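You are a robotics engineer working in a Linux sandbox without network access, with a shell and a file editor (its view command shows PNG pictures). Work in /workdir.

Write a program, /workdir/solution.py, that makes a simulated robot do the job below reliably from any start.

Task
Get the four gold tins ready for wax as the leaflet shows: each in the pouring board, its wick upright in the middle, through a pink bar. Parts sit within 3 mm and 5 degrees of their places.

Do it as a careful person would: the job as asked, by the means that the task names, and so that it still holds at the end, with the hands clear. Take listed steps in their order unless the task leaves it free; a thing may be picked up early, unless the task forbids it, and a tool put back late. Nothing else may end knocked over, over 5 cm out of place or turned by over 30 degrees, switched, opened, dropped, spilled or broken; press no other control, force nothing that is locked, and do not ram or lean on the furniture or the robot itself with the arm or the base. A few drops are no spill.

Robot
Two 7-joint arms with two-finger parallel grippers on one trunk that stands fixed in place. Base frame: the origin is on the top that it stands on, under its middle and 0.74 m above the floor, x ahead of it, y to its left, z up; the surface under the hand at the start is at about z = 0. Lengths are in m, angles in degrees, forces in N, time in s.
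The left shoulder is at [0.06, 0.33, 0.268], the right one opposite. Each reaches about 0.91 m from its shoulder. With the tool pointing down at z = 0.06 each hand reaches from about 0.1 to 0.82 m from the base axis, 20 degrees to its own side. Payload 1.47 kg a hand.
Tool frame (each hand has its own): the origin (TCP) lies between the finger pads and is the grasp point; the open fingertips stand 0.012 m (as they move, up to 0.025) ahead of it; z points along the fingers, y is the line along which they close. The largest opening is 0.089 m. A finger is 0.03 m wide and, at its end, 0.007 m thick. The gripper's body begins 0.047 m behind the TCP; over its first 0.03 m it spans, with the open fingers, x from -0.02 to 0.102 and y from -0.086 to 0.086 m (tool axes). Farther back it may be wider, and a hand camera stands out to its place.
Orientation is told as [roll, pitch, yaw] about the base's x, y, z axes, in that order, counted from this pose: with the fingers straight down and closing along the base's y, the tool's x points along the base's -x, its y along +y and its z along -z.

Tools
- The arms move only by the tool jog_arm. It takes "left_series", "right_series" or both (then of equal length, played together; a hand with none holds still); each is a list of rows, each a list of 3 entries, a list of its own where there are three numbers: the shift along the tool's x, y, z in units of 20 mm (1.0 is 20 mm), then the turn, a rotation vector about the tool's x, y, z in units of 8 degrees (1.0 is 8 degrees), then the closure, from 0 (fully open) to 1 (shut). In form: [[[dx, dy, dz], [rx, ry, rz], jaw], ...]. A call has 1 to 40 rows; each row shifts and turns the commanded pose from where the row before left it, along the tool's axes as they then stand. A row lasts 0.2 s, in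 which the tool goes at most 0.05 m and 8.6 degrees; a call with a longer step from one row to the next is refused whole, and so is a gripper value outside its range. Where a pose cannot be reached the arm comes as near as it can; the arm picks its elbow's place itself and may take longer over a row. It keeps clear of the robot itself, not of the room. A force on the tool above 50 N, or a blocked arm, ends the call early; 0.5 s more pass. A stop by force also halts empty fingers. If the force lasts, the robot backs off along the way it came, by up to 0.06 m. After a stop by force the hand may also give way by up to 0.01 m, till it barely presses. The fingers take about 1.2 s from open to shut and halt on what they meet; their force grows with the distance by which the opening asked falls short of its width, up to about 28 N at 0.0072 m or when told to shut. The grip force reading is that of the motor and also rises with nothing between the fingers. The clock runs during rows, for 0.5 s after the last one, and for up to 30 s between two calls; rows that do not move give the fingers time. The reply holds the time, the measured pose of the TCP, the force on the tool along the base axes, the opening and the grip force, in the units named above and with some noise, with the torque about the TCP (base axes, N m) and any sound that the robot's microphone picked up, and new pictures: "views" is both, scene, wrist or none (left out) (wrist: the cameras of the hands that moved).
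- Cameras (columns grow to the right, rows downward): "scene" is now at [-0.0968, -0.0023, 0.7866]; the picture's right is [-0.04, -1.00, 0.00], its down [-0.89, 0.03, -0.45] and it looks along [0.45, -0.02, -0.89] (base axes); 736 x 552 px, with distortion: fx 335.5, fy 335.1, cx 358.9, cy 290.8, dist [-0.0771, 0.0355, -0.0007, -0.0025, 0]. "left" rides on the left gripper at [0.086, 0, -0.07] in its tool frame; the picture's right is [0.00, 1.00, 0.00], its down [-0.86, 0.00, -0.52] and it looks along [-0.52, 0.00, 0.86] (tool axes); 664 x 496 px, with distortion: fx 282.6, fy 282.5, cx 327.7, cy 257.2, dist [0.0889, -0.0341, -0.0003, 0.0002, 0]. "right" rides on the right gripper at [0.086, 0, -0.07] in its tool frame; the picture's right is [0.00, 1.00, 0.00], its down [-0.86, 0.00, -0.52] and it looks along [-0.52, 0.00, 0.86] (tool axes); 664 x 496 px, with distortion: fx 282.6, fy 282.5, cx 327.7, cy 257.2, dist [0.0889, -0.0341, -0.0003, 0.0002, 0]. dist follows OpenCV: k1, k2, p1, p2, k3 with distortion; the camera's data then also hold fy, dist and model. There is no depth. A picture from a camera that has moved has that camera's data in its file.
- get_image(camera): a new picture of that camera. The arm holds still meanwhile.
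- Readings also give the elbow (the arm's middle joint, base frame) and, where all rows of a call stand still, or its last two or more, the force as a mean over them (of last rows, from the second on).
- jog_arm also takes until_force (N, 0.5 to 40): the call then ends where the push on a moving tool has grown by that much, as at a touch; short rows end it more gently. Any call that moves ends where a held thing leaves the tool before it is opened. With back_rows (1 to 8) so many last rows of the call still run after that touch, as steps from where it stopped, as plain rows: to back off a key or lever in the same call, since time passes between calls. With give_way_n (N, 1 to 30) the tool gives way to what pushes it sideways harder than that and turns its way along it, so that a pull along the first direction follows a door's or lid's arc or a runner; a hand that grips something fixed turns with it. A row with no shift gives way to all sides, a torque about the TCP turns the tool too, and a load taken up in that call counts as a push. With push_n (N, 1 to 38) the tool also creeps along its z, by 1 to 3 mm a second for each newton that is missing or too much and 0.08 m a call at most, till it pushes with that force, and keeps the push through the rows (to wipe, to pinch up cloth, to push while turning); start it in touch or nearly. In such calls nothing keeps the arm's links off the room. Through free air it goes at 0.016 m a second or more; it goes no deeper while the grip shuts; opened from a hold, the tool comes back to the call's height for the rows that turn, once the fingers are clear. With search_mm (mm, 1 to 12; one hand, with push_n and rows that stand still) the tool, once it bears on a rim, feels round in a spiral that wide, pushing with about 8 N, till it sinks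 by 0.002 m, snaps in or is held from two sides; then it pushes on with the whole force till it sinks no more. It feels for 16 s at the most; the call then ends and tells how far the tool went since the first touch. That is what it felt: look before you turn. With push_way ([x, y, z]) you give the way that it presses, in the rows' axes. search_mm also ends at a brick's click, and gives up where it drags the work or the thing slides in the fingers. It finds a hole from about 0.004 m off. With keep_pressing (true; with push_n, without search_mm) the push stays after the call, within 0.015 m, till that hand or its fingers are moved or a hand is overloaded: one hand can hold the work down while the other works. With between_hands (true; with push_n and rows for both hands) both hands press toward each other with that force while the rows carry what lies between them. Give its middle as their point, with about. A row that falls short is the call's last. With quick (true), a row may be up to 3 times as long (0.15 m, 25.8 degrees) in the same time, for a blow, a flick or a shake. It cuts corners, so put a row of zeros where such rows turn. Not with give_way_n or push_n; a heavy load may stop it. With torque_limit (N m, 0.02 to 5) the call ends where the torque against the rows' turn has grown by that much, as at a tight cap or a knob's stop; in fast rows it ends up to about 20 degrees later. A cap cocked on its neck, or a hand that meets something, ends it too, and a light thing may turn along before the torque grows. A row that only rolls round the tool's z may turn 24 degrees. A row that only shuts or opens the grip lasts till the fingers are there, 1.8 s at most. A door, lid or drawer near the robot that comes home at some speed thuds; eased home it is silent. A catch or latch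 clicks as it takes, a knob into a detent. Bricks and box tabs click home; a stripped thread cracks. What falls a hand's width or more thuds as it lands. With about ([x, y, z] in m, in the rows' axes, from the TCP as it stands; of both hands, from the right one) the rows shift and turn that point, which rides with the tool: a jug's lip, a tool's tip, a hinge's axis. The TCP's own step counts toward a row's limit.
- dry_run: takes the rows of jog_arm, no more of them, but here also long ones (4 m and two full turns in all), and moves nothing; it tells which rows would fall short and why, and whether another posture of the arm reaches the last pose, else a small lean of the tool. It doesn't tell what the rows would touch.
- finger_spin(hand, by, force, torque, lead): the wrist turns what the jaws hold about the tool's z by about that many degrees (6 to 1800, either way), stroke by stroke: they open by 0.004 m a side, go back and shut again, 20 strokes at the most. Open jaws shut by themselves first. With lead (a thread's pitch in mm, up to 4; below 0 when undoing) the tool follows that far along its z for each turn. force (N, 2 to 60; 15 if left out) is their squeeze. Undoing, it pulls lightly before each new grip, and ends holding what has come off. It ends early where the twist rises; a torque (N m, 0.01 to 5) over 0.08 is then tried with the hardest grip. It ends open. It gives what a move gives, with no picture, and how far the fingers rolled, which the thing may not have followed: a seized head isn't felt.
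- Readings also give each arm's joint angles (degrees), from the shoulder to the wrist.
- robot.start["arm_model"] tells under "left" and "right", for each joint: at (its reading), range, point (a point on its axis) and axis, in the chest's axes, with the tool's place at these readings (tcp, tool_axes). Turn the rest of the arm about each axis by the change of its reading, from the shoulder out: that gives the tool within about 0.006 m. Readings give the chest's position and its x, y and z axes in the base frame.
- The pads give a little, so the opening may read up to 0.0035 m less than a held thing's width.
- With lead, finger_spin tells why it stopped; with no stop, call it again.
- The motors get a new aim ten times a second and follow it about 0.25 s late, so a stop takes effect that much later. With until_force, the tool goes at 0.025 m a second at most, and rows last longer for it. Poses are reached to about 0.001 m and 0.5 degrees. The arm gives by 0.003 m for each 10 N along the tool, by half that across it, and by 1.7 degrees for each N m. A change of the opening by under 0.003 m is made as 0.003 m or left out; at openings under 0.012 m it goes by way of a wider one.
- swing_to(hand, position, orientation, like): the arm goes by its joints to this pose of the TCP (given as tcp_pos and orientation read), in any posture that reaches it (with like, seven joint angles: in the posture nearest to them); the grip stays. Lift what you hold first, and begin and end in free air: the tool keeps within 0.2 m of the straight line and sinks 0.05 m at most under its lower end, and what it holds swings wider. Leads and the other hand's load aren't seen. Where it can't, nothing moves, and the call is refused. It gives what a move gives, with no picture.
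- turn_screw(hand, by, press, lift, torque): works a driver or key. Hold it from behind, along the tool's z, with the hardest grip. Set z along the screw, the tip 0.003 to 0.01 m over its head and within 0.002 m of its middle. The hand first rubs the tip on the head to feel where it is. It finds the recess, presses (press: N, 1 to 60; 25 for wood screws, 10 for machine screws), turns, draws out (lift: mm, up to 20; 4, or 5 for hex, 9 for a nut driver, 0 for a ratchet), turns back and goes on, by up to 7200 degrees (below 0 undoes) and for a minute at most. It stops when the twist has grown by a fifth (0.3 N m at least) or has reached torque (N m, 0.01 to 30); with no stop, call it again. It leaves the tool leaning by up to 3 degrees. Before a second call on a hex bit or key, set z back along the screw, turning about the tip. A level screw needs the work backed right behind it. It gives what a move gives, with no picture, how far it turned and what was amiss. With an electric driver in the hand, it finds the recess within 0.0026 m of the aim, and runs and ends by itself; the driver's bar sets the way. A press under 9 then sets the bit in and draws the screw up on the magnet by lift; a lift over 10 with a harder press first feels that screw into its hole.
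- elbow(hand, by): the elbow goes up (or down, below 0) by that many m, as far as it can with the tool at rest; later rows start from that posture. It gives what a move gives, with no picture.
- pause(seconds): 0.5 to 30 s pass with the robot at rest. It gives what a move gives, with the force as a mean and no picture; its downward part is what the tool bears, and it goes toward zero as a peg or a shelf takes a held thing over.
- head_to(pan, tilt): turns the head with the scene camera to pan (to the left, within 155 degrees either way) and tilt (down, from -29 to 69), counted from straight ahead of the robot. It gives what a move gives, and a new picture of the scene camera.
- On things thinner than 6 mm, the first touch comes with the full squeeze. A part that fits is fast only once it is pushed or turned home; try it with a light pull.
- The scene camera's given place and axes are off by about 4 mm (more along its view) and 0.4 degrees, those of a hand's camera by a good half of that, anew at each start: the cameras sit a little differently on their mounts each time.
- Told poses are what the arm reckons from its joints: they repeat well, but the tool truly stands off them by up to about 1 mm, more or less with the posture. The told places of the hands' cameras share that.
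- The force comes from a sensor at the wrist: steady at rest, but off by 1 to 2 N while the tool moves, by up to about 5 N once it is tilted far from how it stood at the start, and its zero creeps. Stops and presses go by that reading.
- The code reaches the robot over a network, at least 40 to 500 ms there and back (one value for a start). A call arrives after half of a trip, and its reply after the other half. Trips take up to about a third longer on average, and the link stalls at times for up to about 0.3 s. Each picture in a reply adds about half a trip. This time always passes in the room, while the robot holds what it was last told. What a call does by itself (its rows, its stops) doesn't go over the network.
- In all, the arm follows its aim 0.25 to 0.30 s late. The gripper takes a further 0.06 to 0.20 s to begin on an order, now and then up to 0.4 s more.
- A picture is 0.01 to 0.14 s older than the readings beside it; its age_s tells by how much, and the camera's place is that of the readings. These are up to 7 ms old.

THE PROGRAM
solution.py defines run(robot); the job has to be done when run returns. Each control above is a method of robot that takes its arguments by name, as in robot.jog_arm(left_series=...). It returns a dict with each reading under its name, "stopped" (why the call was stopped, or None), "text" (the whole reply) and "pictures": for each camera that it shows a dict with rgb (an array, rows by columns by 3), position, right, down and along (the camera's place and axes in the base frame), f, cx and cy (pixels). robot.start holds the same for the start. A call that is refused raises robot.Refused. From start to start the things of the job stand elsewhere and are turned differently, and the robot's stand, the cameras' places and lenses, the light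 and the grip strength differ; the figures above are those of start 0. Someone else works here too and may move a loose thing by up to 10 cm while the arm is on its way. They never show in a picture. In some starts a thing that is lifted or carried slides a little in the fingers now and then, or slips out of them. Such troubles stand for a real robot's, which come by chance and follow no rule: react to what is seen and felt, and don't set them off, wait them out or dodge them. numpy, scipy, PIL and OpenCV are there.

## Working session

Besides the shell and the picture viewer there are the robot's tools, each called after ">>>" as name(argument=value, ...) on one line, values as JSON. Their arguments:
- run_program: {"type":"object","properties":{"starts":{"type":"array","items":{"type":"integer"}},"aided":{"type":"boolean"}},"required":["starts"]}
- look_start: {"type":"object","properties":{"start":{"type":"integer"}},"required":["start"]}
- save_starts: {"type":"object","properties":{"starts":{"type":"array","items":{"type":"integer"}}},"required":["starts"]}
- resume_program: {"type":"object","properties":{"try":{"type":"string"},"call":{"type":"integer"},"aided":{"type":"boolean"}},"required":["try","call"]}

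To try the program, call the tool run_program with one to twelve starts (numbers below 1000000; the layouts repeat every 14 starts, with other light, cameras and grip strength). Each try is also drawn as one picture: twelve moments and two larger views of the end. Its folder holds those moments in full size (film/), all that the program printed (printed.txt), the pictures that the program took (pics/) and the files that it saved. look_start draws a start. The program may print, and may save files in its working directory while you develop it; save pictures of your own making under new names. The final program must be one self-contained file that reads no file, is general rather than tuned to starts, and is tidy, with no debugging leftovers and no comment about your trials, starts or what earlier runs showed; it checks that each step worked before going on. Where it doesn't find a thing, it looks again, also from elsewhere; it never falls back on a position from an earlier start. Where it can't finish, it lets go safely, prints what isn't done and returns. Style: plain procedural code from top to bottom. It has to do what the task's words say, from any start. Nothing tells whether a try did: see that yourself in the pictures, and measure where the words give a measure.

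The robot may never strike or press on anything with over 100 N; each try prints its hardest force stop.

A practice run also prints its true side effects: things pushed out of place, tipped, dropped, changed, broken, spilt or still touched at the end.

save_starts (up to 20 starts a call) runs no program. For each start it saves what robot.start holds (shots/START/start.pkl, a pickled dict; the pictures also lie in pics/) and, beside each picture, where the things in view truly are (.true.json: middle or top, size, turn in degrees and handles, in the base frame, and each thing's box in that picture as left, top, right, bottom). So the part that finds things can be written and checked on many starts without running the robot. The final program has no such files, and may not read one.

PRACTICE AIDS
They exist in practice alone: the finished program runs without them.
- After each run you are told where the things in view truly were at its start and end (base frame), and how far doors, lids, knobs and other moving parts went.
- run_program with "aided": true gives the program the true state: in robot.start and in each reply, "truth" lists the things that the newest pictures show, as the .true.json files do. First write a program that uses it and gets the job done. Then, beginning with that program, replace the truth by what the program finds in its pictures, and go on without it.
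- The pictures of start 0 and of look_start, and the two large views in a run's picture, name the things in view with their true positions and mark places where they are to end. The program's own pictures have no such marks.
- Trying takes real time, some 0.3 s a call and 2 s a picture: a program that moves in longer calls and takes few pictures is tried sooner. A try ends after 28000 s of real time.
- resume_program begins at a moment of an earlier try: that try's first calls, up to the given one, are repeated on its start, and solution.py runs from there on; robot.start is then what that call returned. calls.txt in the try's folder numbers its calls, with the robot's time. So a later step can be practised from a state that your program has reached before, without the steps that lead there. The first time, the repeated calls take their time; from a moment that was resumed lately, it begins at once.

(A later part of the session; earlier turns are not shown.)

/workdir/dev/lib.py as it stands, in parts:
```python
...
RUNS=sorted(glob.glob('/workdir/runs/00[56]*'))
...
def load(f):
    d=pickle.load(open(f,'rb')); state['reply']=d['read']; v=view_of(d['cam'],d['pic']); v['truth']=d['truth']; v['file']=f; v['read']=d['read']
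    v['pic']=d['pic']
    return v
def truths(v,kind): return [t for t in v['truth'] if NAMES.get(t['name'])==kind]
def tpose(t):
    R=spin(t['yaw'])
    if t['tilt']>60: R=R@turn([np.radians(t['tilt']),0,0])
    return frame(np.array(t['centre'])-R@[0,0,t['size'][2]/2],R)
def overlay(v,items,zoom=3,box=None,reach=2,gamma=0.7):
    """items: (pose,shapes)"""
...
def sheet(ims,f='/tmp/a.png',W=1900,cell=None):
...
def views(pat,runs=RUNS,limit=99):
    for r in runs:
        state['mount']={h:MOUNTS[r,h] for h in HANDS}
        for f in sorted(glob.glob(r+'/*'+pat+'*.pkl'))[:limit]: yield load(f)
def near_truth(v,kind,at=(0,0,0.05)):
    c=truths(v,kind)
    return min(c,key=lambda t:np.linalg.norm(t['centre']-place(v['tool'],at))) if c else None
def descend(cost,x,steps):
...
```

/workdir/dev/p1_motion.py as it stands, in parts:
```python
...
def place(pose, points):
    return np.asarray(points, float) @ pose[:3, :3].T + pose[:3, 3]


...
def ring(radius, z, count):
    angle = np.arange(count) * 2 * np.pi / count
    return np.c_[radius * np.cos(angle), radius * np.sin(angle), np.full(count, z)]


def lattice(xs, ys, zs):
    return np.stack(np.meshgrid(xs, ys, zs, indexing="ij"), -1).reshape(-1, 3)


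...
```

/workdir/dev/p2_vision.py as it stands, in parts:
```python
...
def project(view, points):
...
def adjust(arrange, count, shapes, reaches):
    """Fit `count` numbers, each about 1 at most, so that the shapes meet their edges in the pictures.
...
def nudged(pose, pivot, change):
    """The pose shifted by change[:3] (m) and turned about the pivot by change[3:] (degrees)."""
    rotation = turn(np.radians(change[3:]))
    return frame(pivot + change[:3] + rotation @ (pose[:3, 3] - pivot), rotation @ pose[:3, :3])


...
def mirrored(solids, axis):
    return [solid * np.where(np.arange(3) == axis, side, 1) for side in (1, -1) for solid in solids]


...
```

View /tmp/a.png

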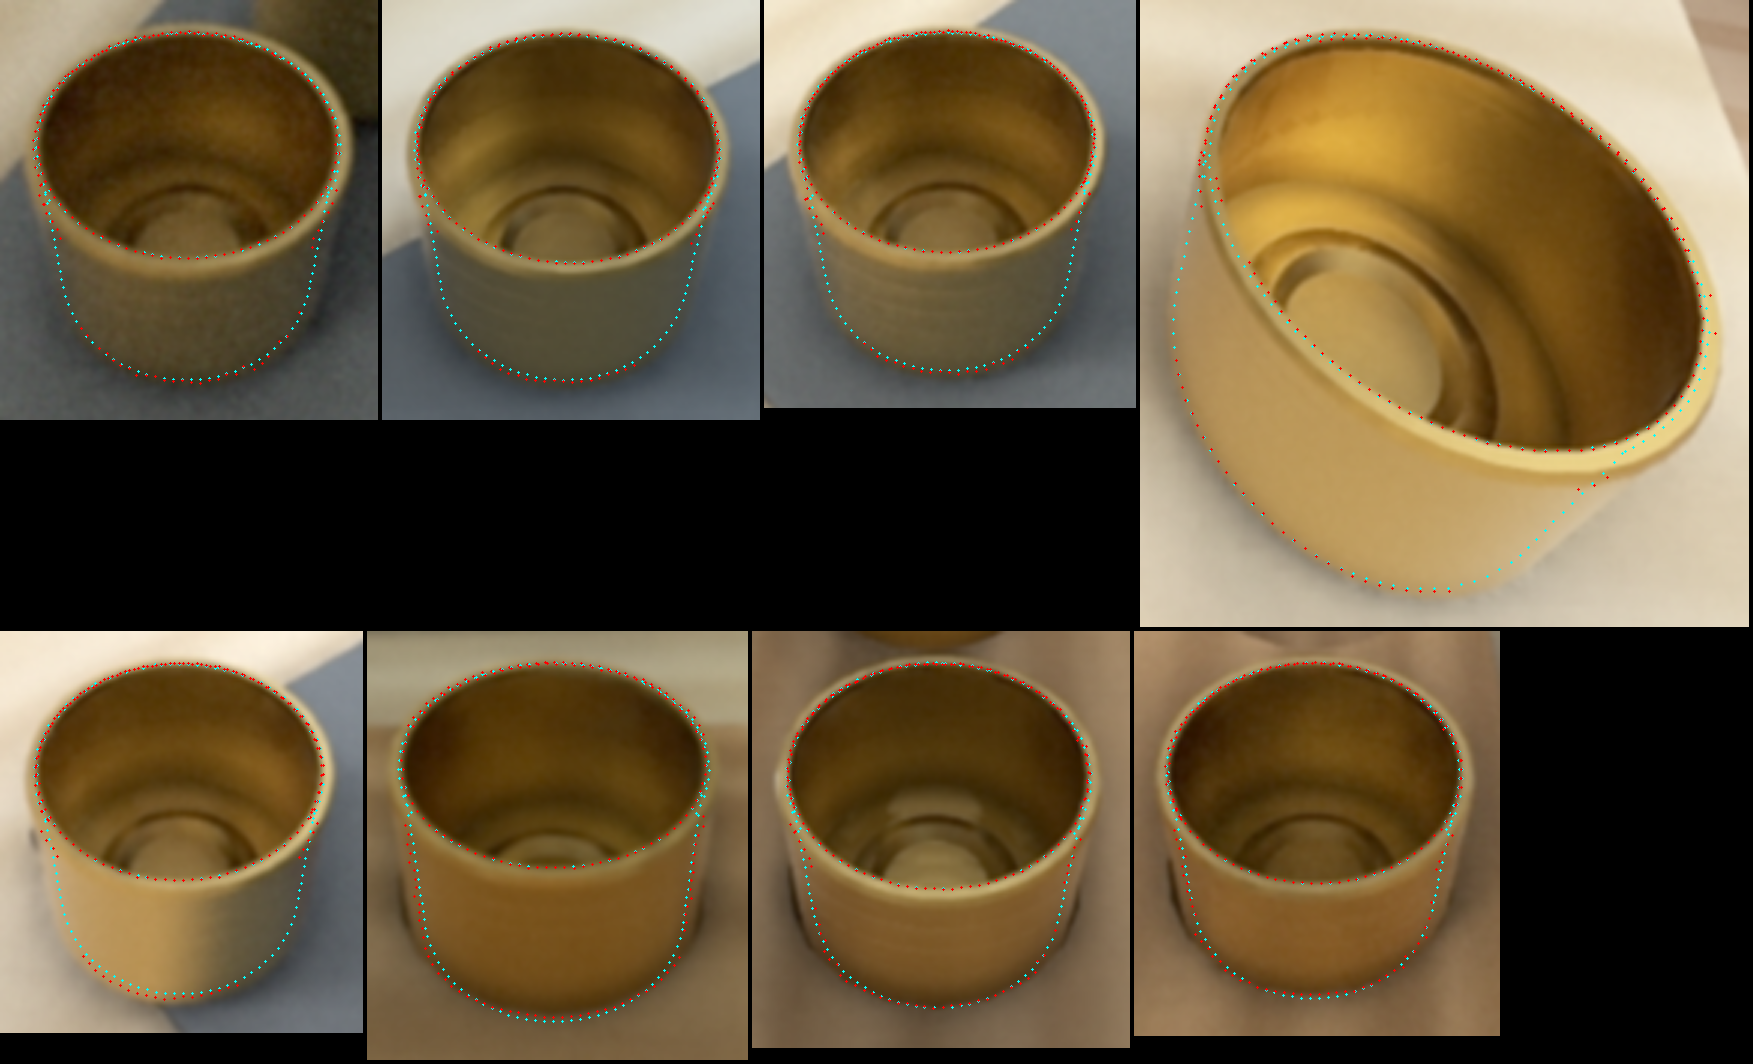

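```bash
cd /workdir && cat > /tmp/m.py <<'E'
exec(open('dev/lib.py').read())
for ri in (25.7,26,26.3):
  for pat in ('hover_tin','done_tin','left_survey','over_tin'):
    L=[]
    for v in views(pat,limit=4):
      for t in (truths(v,'tin') if 'survey' in pat else [near_truth(v,'tin',(0,0,0.08 if pat!='over_tin' else 0.02))]):
        if t['tilt']>1 or t['centre'][1]<0.1 and 'survey' in pat: continue
        T=tpose(t); S=np.array([.005,.005,.004,6,6,0])
        n,tal=adjust(lambda n:[(v,nudged(T,T[:3,3]+[0,0,.042],n*S),v['hidden'])],6,[('dark',[ring(ri*.001,.0417,36)])],(6,3,2)); a=n*S
        if tal[0,1]>0.5*tal[0,0]: L.append(np.r_[v['tool'][:3,:3].T@a[:3]*1000,(v['tool'][:3,:3].T@a[3:])[:2],tal[0,2]/tal[0,1]])
    L=np.array(L); print(ri,pat,len(L),L.mean(0),L.std(0),np.abs(L).max(0)[:5],L[:,5].min().round(2))
def bshape(g):
    hl,hw,rb,top,foot,fi0,fi1=g*.001
    body=lattice([-hl,0,hl],[-hw,hw],[foot,top]); boss=np.vstack([ring(rb,foot,20),ring(rb,top,20)])
    leg=np.vstack([lattice([fi0,hl],[-hw,hw],[0]),lattice([fi1,hl],[-hw,hw],[foot+.001])])
    return [('pink',[body,boss]+mirrored([leg],0))]
V=[]
for pat in ('hover_bar','done_bar'):
  for v in views(pat,limit=3):
    t=near_truth(v,'bar',(0,0,0.075))
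    if t['tilt']==0: V.append((v,tpose(t)))
S=np.array([.005,.005,.003,5,5,5])
def fit(g): return [adjust(lambda n:[(v,nudged(T,T[:3,3]+[0,0,.008],n*S),v['hidden'])],6,bshape(g),(6,3,2)) for v,T in V]
def cost(g):
    R=fit(g); n=np.array([a for a,_ in R])*S; t=sum(b for _,b in R)
    return -(t[:,2].sum()/t[:,1].sum())+0.1*(n[:,2].mean()*1000+0.3)**2
g=descend(cost,np.array([36,7,8.5,16,6,31,28.5]),(.6,.3,.15))
R=fit(g); n=np.array([a for a,_ in R])*S
loc=np.array([np.r_[v['tool'][:3,:3].T@a[:3]*1000,v['tool'][:3,:3].T@a[3:]] for (v,_),a in zip(V,n)])
print(len(V),loc.mean(0),loc.std(0),np.abs(loc).max(0)); print(np.array([b[:,2]/b[:,1] for _,b in R]).T)
sheet([overlay(v,[(nudged(T,T[:3,3]+[0,0,.008],a),bshape(g))],zoom=4) for (v,T),a in list(zip(V,n))[::4]][:9])
E
time python /tmp/m.py
```

```text
25.7 hover_tin 26 [ 0.52 -0.08 -0.75  0.01 -0.14  0.96] [0.46 0.54 0.5  0.28 0.35 0.04] [1.31 1.77 1.59 0.98 1.53] 0.87
25.7 done_tin 35 [ 0.42 -0.01 -0.64  0.05 -0.05  0.98] [0.53 0.54 0.51 0.12 0.17 0.01] [1.63 1.44 1.55 0.33 0.34] 0.94
25.7 left_survey 63 [-0.18 -0.16  0.75 -0.01  1.69  0.93] [0.65 0.69 0.51 0.63 0.7  0.05] [1.26 1.61 1.83 2.21 3.56] 0.8
25.7 over_tin 29 [ 0.44 -0.02 -0.91 -0.03 -0.32  0.97] [0.62 0.59 0.57 0.45 0.5  0.02] [2.16 1.77 2.23 1.06 1.53] 0.92
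26 hover_tin 26 [-0.32 -0.09  0.61  0.01 -0.05  0.96] [0.48 0.42 0.52 0.31 0.34 0.04] [1.42 1.15 1.66 1.12 1.35] 0.87
26 done_tin 35 [-0.46 -0.02  0.73  0.05  0.04  0.98] [0.5  0.54 0.51 0.13 0.17 0.01] [1.56 1.42 1.53 0.32 0.4 ] 0.94
26 left_survey 63 [-0.43 -0.14  1.2   0.08  2.62  0.92] [0.6  0.73 0.58 0.94 0.7  0.05] [1.47 1.66 2.51 2.75 4.25] 0.77
26 over_tin 29 [-0.37 -0.03  0.1  -0.03 -0.24  0.97] [0.65 0.5  0.73 0.46 0.49 0.02] [1.43 1.15 1.63 1.12 1.35] 0.92
26.3 hover_tin 26 [-1.16 -0.09  1.97  0.    0.06  0.96] [0.52 0.34 0.53 0.3  0.34 0.04] [2.32 0.6  3.02 1.03 1.21] 0.88
26.3 done_tin 35 [-1.35 -0.03  2.11  0.05  0.13  0.98] [0.49 0.54 0.52 0.13 0.18 0.01] [2.43 1.41 2.95 0.35 0.48] 0.94
26.3 left_survey 63 [-0.57 -0.14  1.38  0.16  3.52  0.88] [0.57 0.75 0.7  1.33 0.72 0.06] [1.63 1.59 2.71 3.26 4.93] 0.71
26.3 over_tin 29 [-1.17 -0.03  1.11 -0.03 -0.15  0.96] [0.72 0.44 1.   0.46 0.49 0.02] [2.42 1.07 2.73 1.06 1.26] 0.92
0.6 -0.9093 [36.   7.   8.5 15.4  5.4 31.  27.9]
0.3 -0.9197 [36.   7.   8.8 15.4  5.4 31.  27.9]
0.15 -0.9209 [36.    7.    8.8  15.25  5.4  31.3  27.75]
46 [-0.4  -0.12  0.29  0.09  0.3   0.01] [0.61 0.41 0.6  0.32 0.74 0.29] [1.82 1.12 2.19 0.96 2.2  0.65]
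[[0.93 0.95 0.94 0.95 0.95 0.96 0.95 0.96 0.95 0.95 0.95 0.9  0.9  0.9  0.97 0.96 0.95 0.92 0.92 0.93 0.92 0.92 0.88 0.92 0.9  0.89 0.91 0.91 0.91 0.9  0.89 0.9  0.91 0.92 0.88 0.9  0.89 0.94 0.94
  0.93 0.91 0.9  0.91 0.92 0.88 0.93]]
real	0m20.475s
user	0m19.743s
sys	0m0.783s
```

View /tmp/a.png

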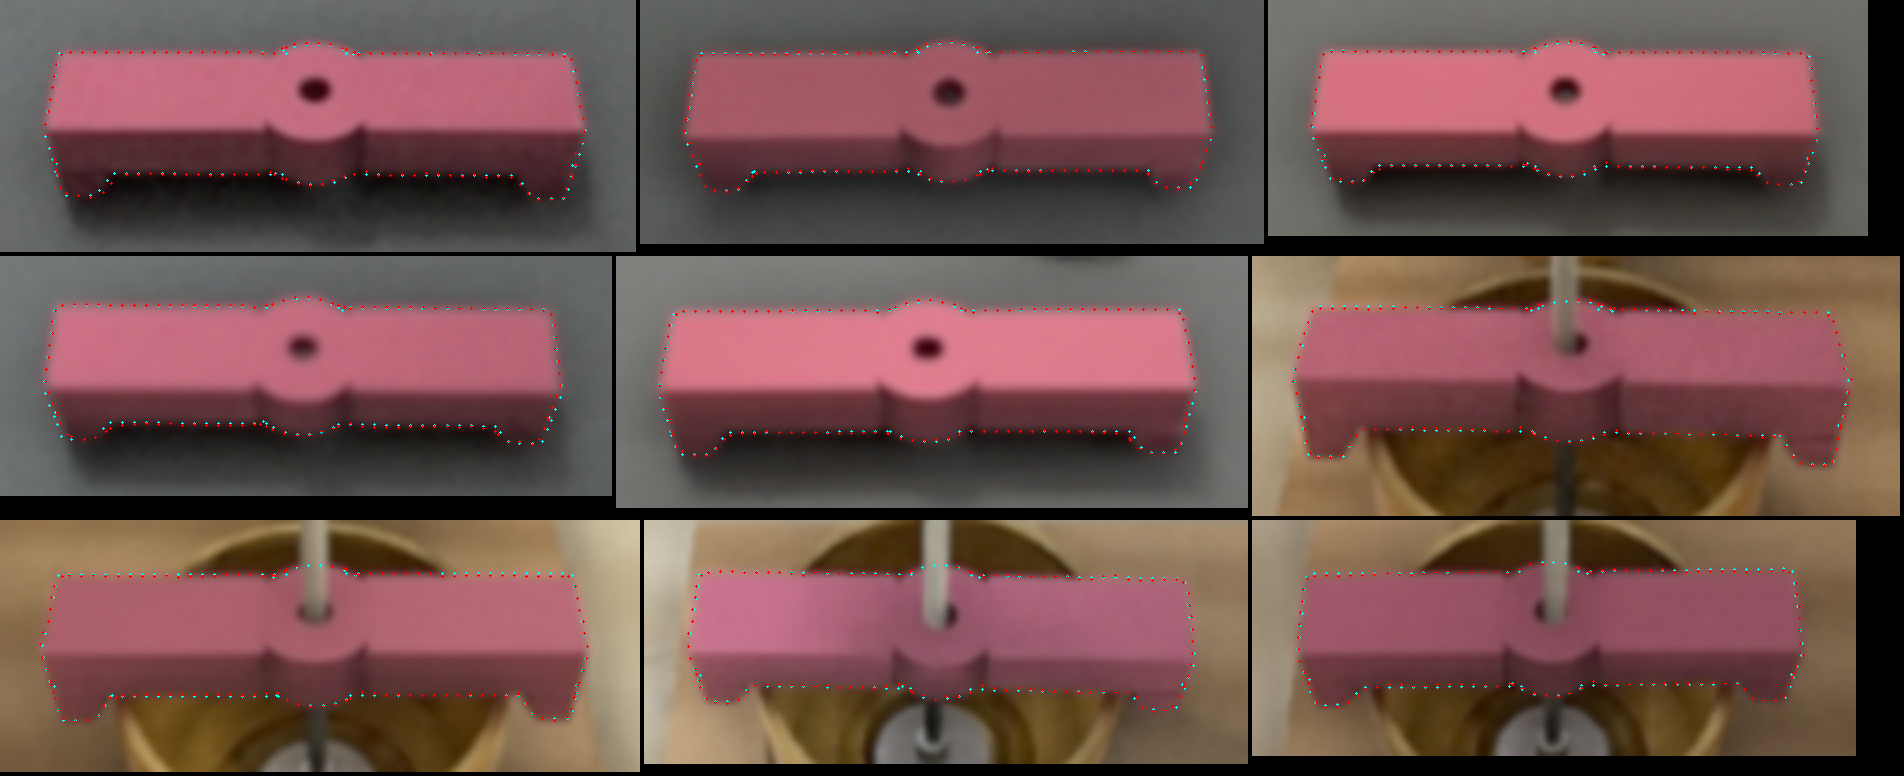

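```bash
cd /workdir && cat > /tmp/m.py <<'E'
exec(open('dev/lib.py').read())
stem=np.vstack([ring(.0015,.007,8),ring(.0015,.073,8)]); tab=np.vstack([ring(.01,0,24),ring(.01,.001,24)])
sh=[('pale',[stem]),('pale',[tab])]
ims=[]
for pat,at in (('right_survey',None),('hover_wick',.1),('over_wick',.04),('done_wick',.1),('over_bar',.09)):
    for k,v in enumerate(views(pat,runs=RUNS[0:9:2],limit=2)):
        if k%2==(k//2)%2: continue
        t=near_truth(v,'wick',(0,0,at or 0.1))
        if at is None: t=truths(v,'wick')[k%4]
        if t is None: continue
        T=tpose(t); p=project(v,place(T,np.vstack([stem,tab]))); c=(p.min(0)+p.max(0))/2; h=65 if at else 33
        im=overlay(v,[(T,sh)],zoom=2.9 if at else 5.7,box=np.r_[c-h,c+h],gamma=.8); ims.append(im)
sheet(ims)
E
time python /tmp/m.py
```

```text
real	0m1.236s
user	0m1.292s
sys	0m0.112s
```

View /tmp/a.png

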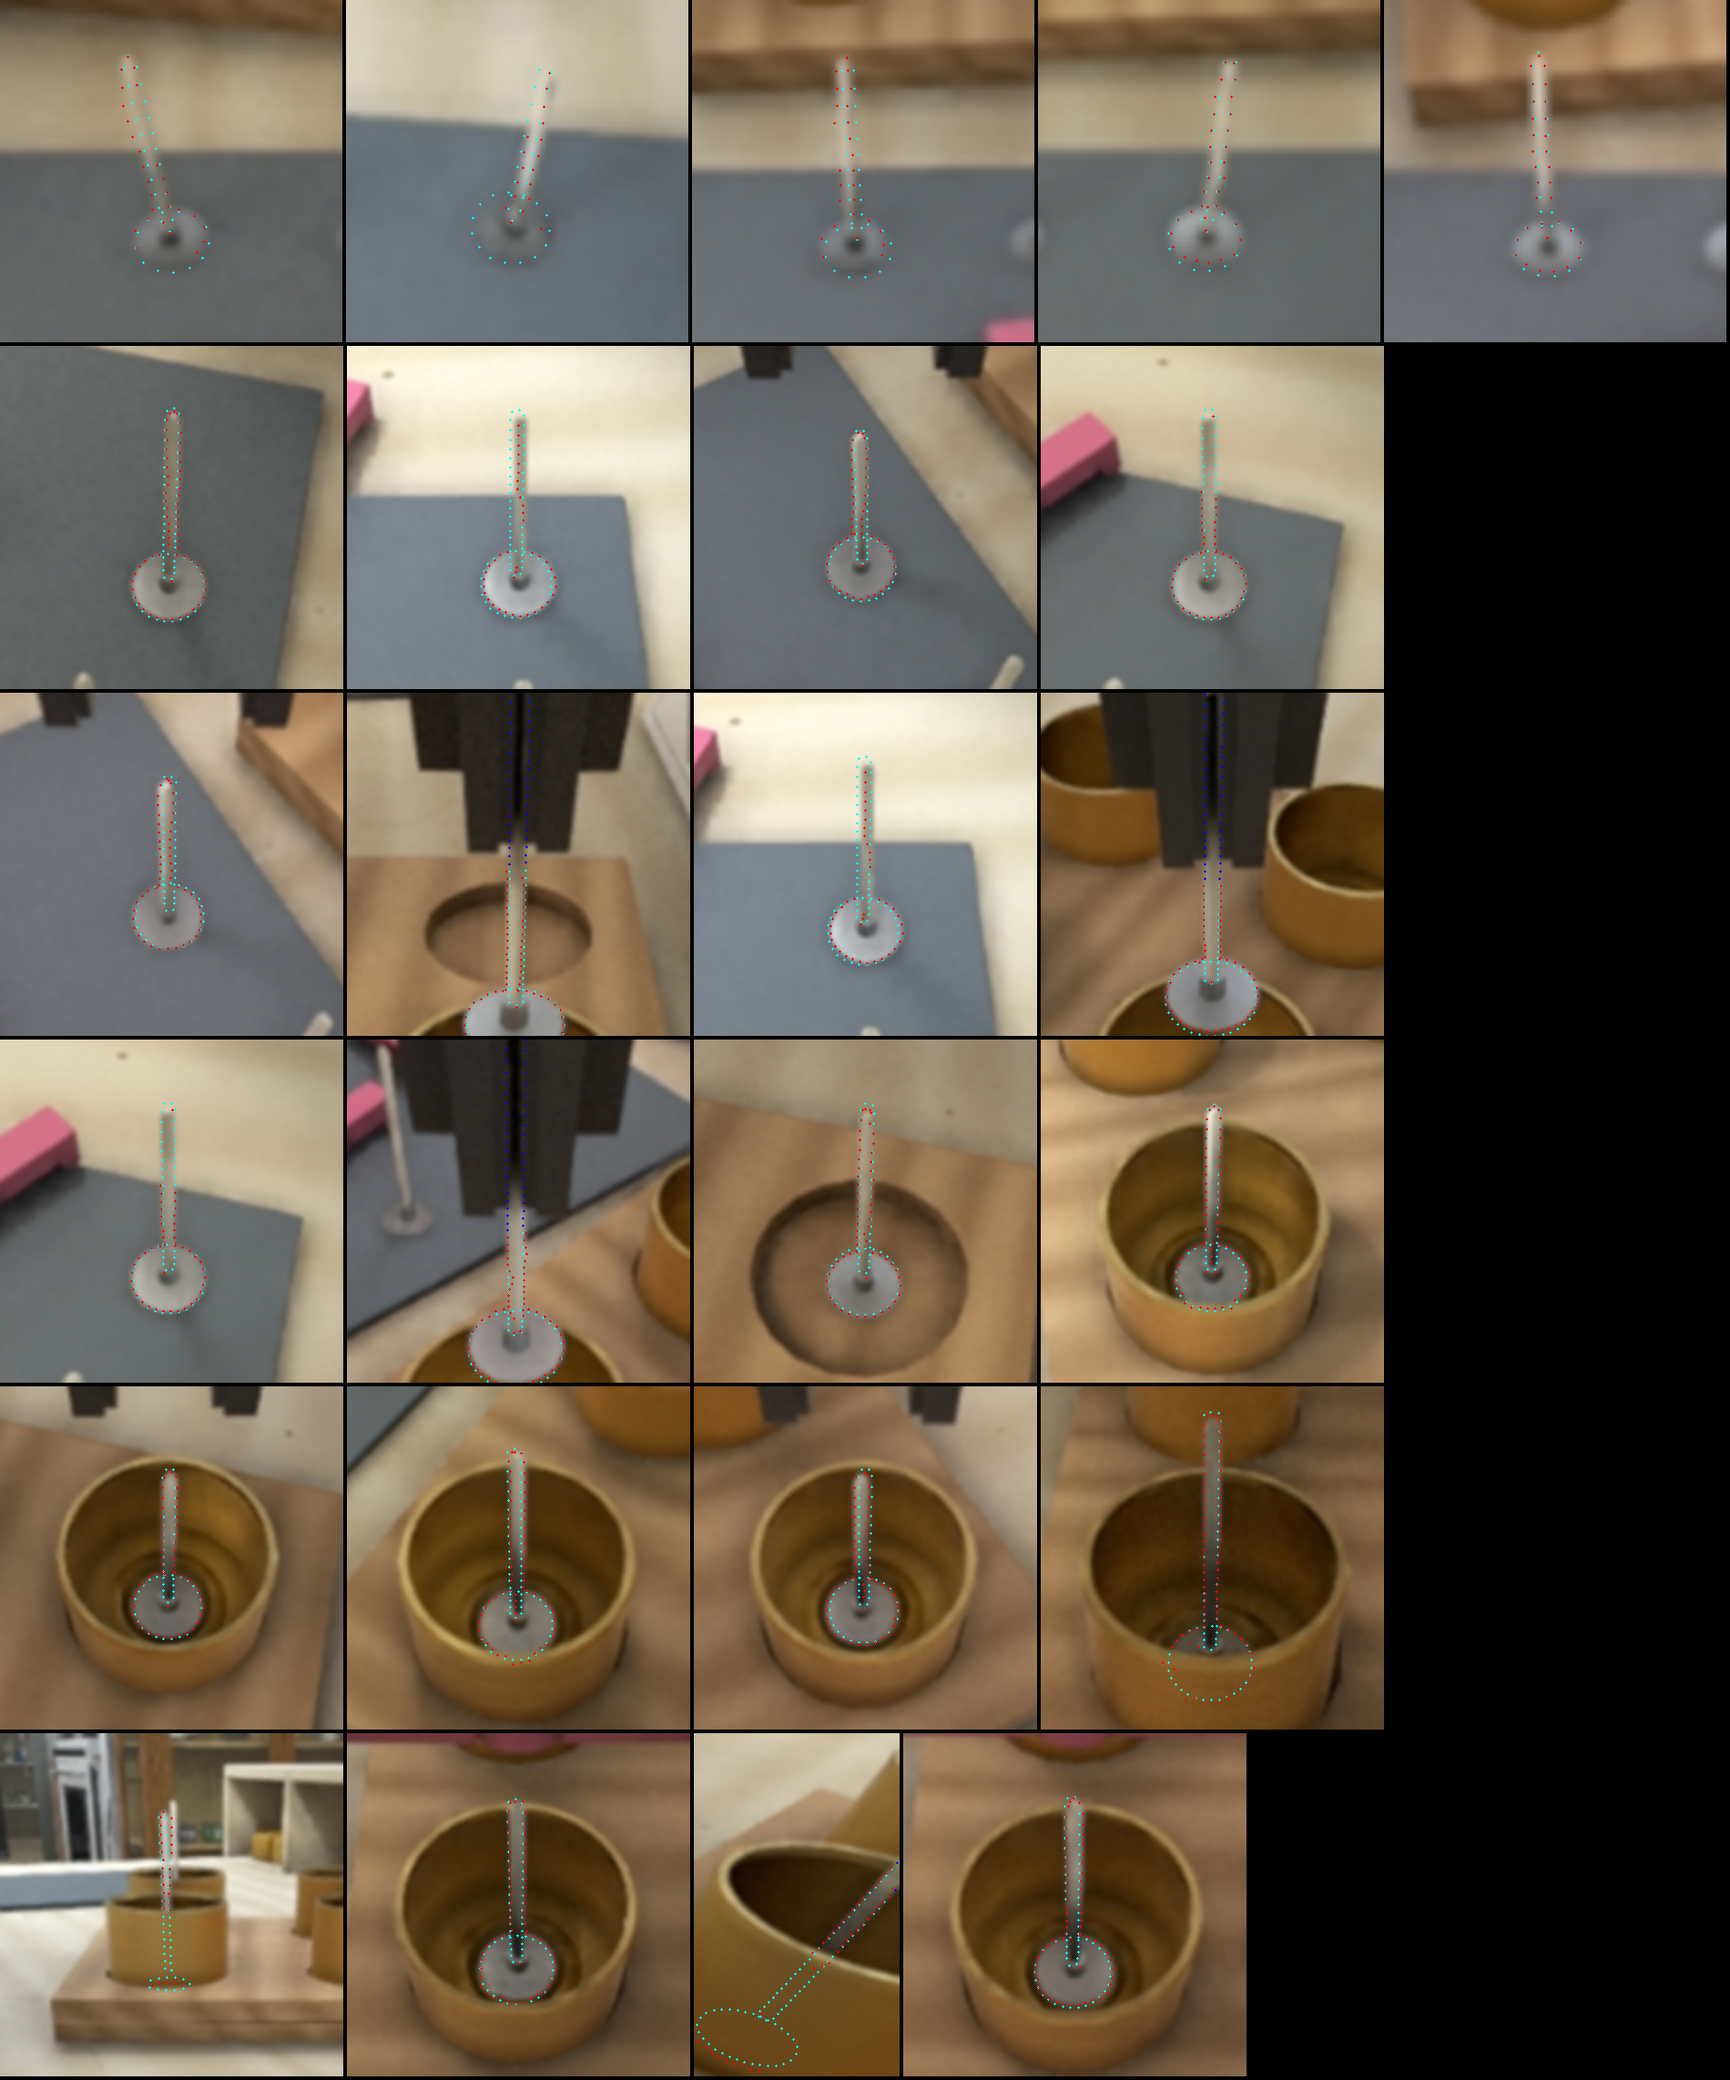

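```bash
cd /workdir && python - <<'E'
import pickle,glob,json
for s in range(14):
    st=pickle.load(open('shots/%d/start.pkl'%s,'rb'))
    j=json.load(open(glob.glob('shots/%d/**/*scene*.true.json'%s,recursive=True)[0]))
    th=j['things'] if isinstance(j,dict) else j
    L=[t for t in th if 'leaflet' in t['name']]
    print(s,st['left_tcp_pos'],st['left_orientation'],st['right_tcp_pos'],[v for k,v in st.items() if 'head' in k],[(t['centre'],t['size'],t['yaw'],t['tilt']) for t in L])
print(set(t['name'] for t in th))
E
```

```text
0 [0.4919, -0.0072, 0.3317] [0.0, -0.1, 0.1] [0.3829, -0.5219, 0.3522] [[-2.1, 63.3]] [([0.526, -0.082, 0.133], [0.42, 0.193, 0.265], -93.0, 0)]
1 [0.4541, -0.0899, 0.2961] [0.0, 0.0, 0.0] [0.3669, -0.5207, 0.3527] [[2.3, 64.4]] [([0.554, -0.06, 0.133], [0.42, 0.193, 0.265], -86.0, 0)]
2 [0.4561, -0.0749, 0.2608] [0.1, 0.0, -0.1] [0.3768, -0.4073, 0.3469] [[0.9, 60.3]] [([0.609, -0.104, 0.133], [0.42, 0.193, 0.265], -89.0, 0)]
3 [0.4535, -0.0899, 0.2597] [0.0, 0.0, -0.1] [0.4211, -0.483, 0.2809] [[3.7, 61.5]] [([0.614, -0.04, 0.133], [0.42, 0.193, 0.265], -90.0, 0)]
4 [0.4632, -0.0135, 0.3072] [0.1, 0.0, 0.1] [0.3603, -0.5432, 0.3124] [[0.9, 62.6]] [([0.576, -0.082, 0.133], [0.42, 0.193, 0.265], -92.0, 0)]
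5 [0.4607, -0.0415, 0.2228] [0.0, 0.0, 0.0] [0.3751, -0.5194, 0.3203] [[3.7, 62.1]] [([0.599, -0.097, 0.133], [0.42, 0.193, 0.265], -89.0, 0)]
6 [0.4564, -0.0754, 0.2226] [0.0, 0.0, 0.0] [0.4411, -0.465, 0.2548] [[1.6, 62.5]] [([0.596, -0.035, 0.133], [0.42, 0.193, 0.265], -90.0, 0)]
7 [0.4623, -0.0158, 0.2574] [0.0, 0.0, -0.1] [0.4233, -0.4811, 0.309] [[0.8, 63.6]] [([0.561, -0.07, 0.133], [0.42, 0.193, 0.265], -90.0, 0)]
8 [0.462, -0.0222, 0.2484] [0.0, 0.0, -0.1] [0.4125, -0.4901, 0.2765] [[1.9, 61.3]] [([0.6, -0.063, 0.133], [0.42, 0.193, 0.265], -90.0, 0)]
9 [0.462, -0.0274, 0.2437] [0.0, 0.0, 0.0] [0.3537, -0.5344, 0.3234] [[0.6, 61.4]] [([0.598, -0.072, 0.133], [0.42, 0.193, 0.265], -84.0, 0)]
10 [0.4623, -0.0239, 0.3376] [0.0, 0.0, 0.1] [0.1864, -0.7104, 0.3015] [[-6.3, 61.4]] [([0.595, -0.157, 0.133], [0.42, 0.193, 0.265], -92.0, 0)]
11 [0.4592, -0.0568, 0.2222] [0.0, 0.1, 0.1] [0.4419, -0.4644, 0.2476] [[-0.6, 62.8]] [([0.552, -0.082, 0.133], [0.42, 0.193, 0.265], -89.0, 0)]
12 [0.4631, -0.0016, 0.3054] [0.0, 0.0, 0.0] [0.336, -0.4044, 0.352] [[1.4, 59.9]] [([0.603, -0.025, 0.133], [0.42, 0.193, 0.265], -91.0, 0)]
13 [0.3892, -0.0478, 0.3377] [-0.1, 0.0, 0.1] [0.3313, -0.5135, 0.3523] [[-5.7, 64.0]] [([0.529, -0.114, 0.133], [0.42, 0.193, 0.265], -89.0, 0)]
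{'gold tin', 'waxed wick', 'pouring board', 'wick leaflet', 'wick board', 'kraft card bundle', 'wick bar'}
```

```bash
cd /workdir && python - <<'E'
import pickle,glob,json
names=set()
for s in range(14):
    seen={}
    for f in glob.glob('shots/%d/**/*.true.json'%s,recursive=True):
        j=json.load(open(f)); th=j['things'] if isinstance(j,dict) else j
        for t in th:
            names.add(t['name'])
            if t['name'] not in ('gold tin', 'waxed wick', 'pouring board', 'wick leaflet','wick bar','kraft card bundle') and 'wax' not in t['name']: seen[t['name']]=(t['centre'],t['size'],t['yaw'])
    print(s,seen)
print(names)
E
```

```text
0 {'wick board': ([0.28, -0.365, 0.003], [0.19, 0.23, 0.006], -90.0)}
1 {'wick board': ([0.283, -0.319, 0.003], [0.19, 0.23, 0.006], -93.0)}
2 {'wick board': ([0.33, -0.365, 0.003], [0.19, 0.23, 0.006], -90.0)}
3 {'wick board': ([0.335, -0.319, 0.003], [0.19, 0.23, 0.006], -92.0)}
4 {'wick board': ([0.33, -0.365, 0.003], [0.19, 0.23, 0.006], -90.0)}
5 {'wick board': ([0.342, -0.313, 0.003], [0.19, 0.23, 0.006], -87.0)}
6 {'wick board': ([0.33, -0.315, 0.003], [0.19, 0.23, 0.006], -90.0)}
7 {'wick board': ([0.28, -0.365, 0.003], [0.19, 0.23, 0.006], -90.0), 'tin board': ([0.289, 0.296, 0.003], [0.18, 0.19, 0.006], -77.0)}
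8 {'wick board': ([0.33, -0.315, 0.003], [0.19, 0.23, 0.006], -90.0)}
9 {'wick board': ([0.33, -0.315, 0.003], [0.19, 0.23, 0.006], -90.0)}
10 {'tin board': ([0.33, 0.228, 0.003], [0.18, 0.19, 0.006], -88.0), 'wick board': ([0.331, -0.423, 0.003], [0.19, 0.23, 0.006], -95.0)}
11 {'wick board': ([0.29, -0.362, 0.003], [0.19, 0.23, 0.006], -88.0), 'tin board': ([0.28, 0.275, 0.003], [0.18, 0.19, 0.006], -90.0)}
12 {'wick board': ([0.33, -0.315, 0.003], [0.19, 0.23, 0.006], -90.0)}
13 {'wick board': ([0.28, -0.365, 0.003], [0.19, 0.23, 0.006], -90.0)}
{'gold tin', 'wick leaflet', 'pouring board', 'tin board', 'wick bar', 'waxed wick', 'kraft card bundle', 'wick board'}
```

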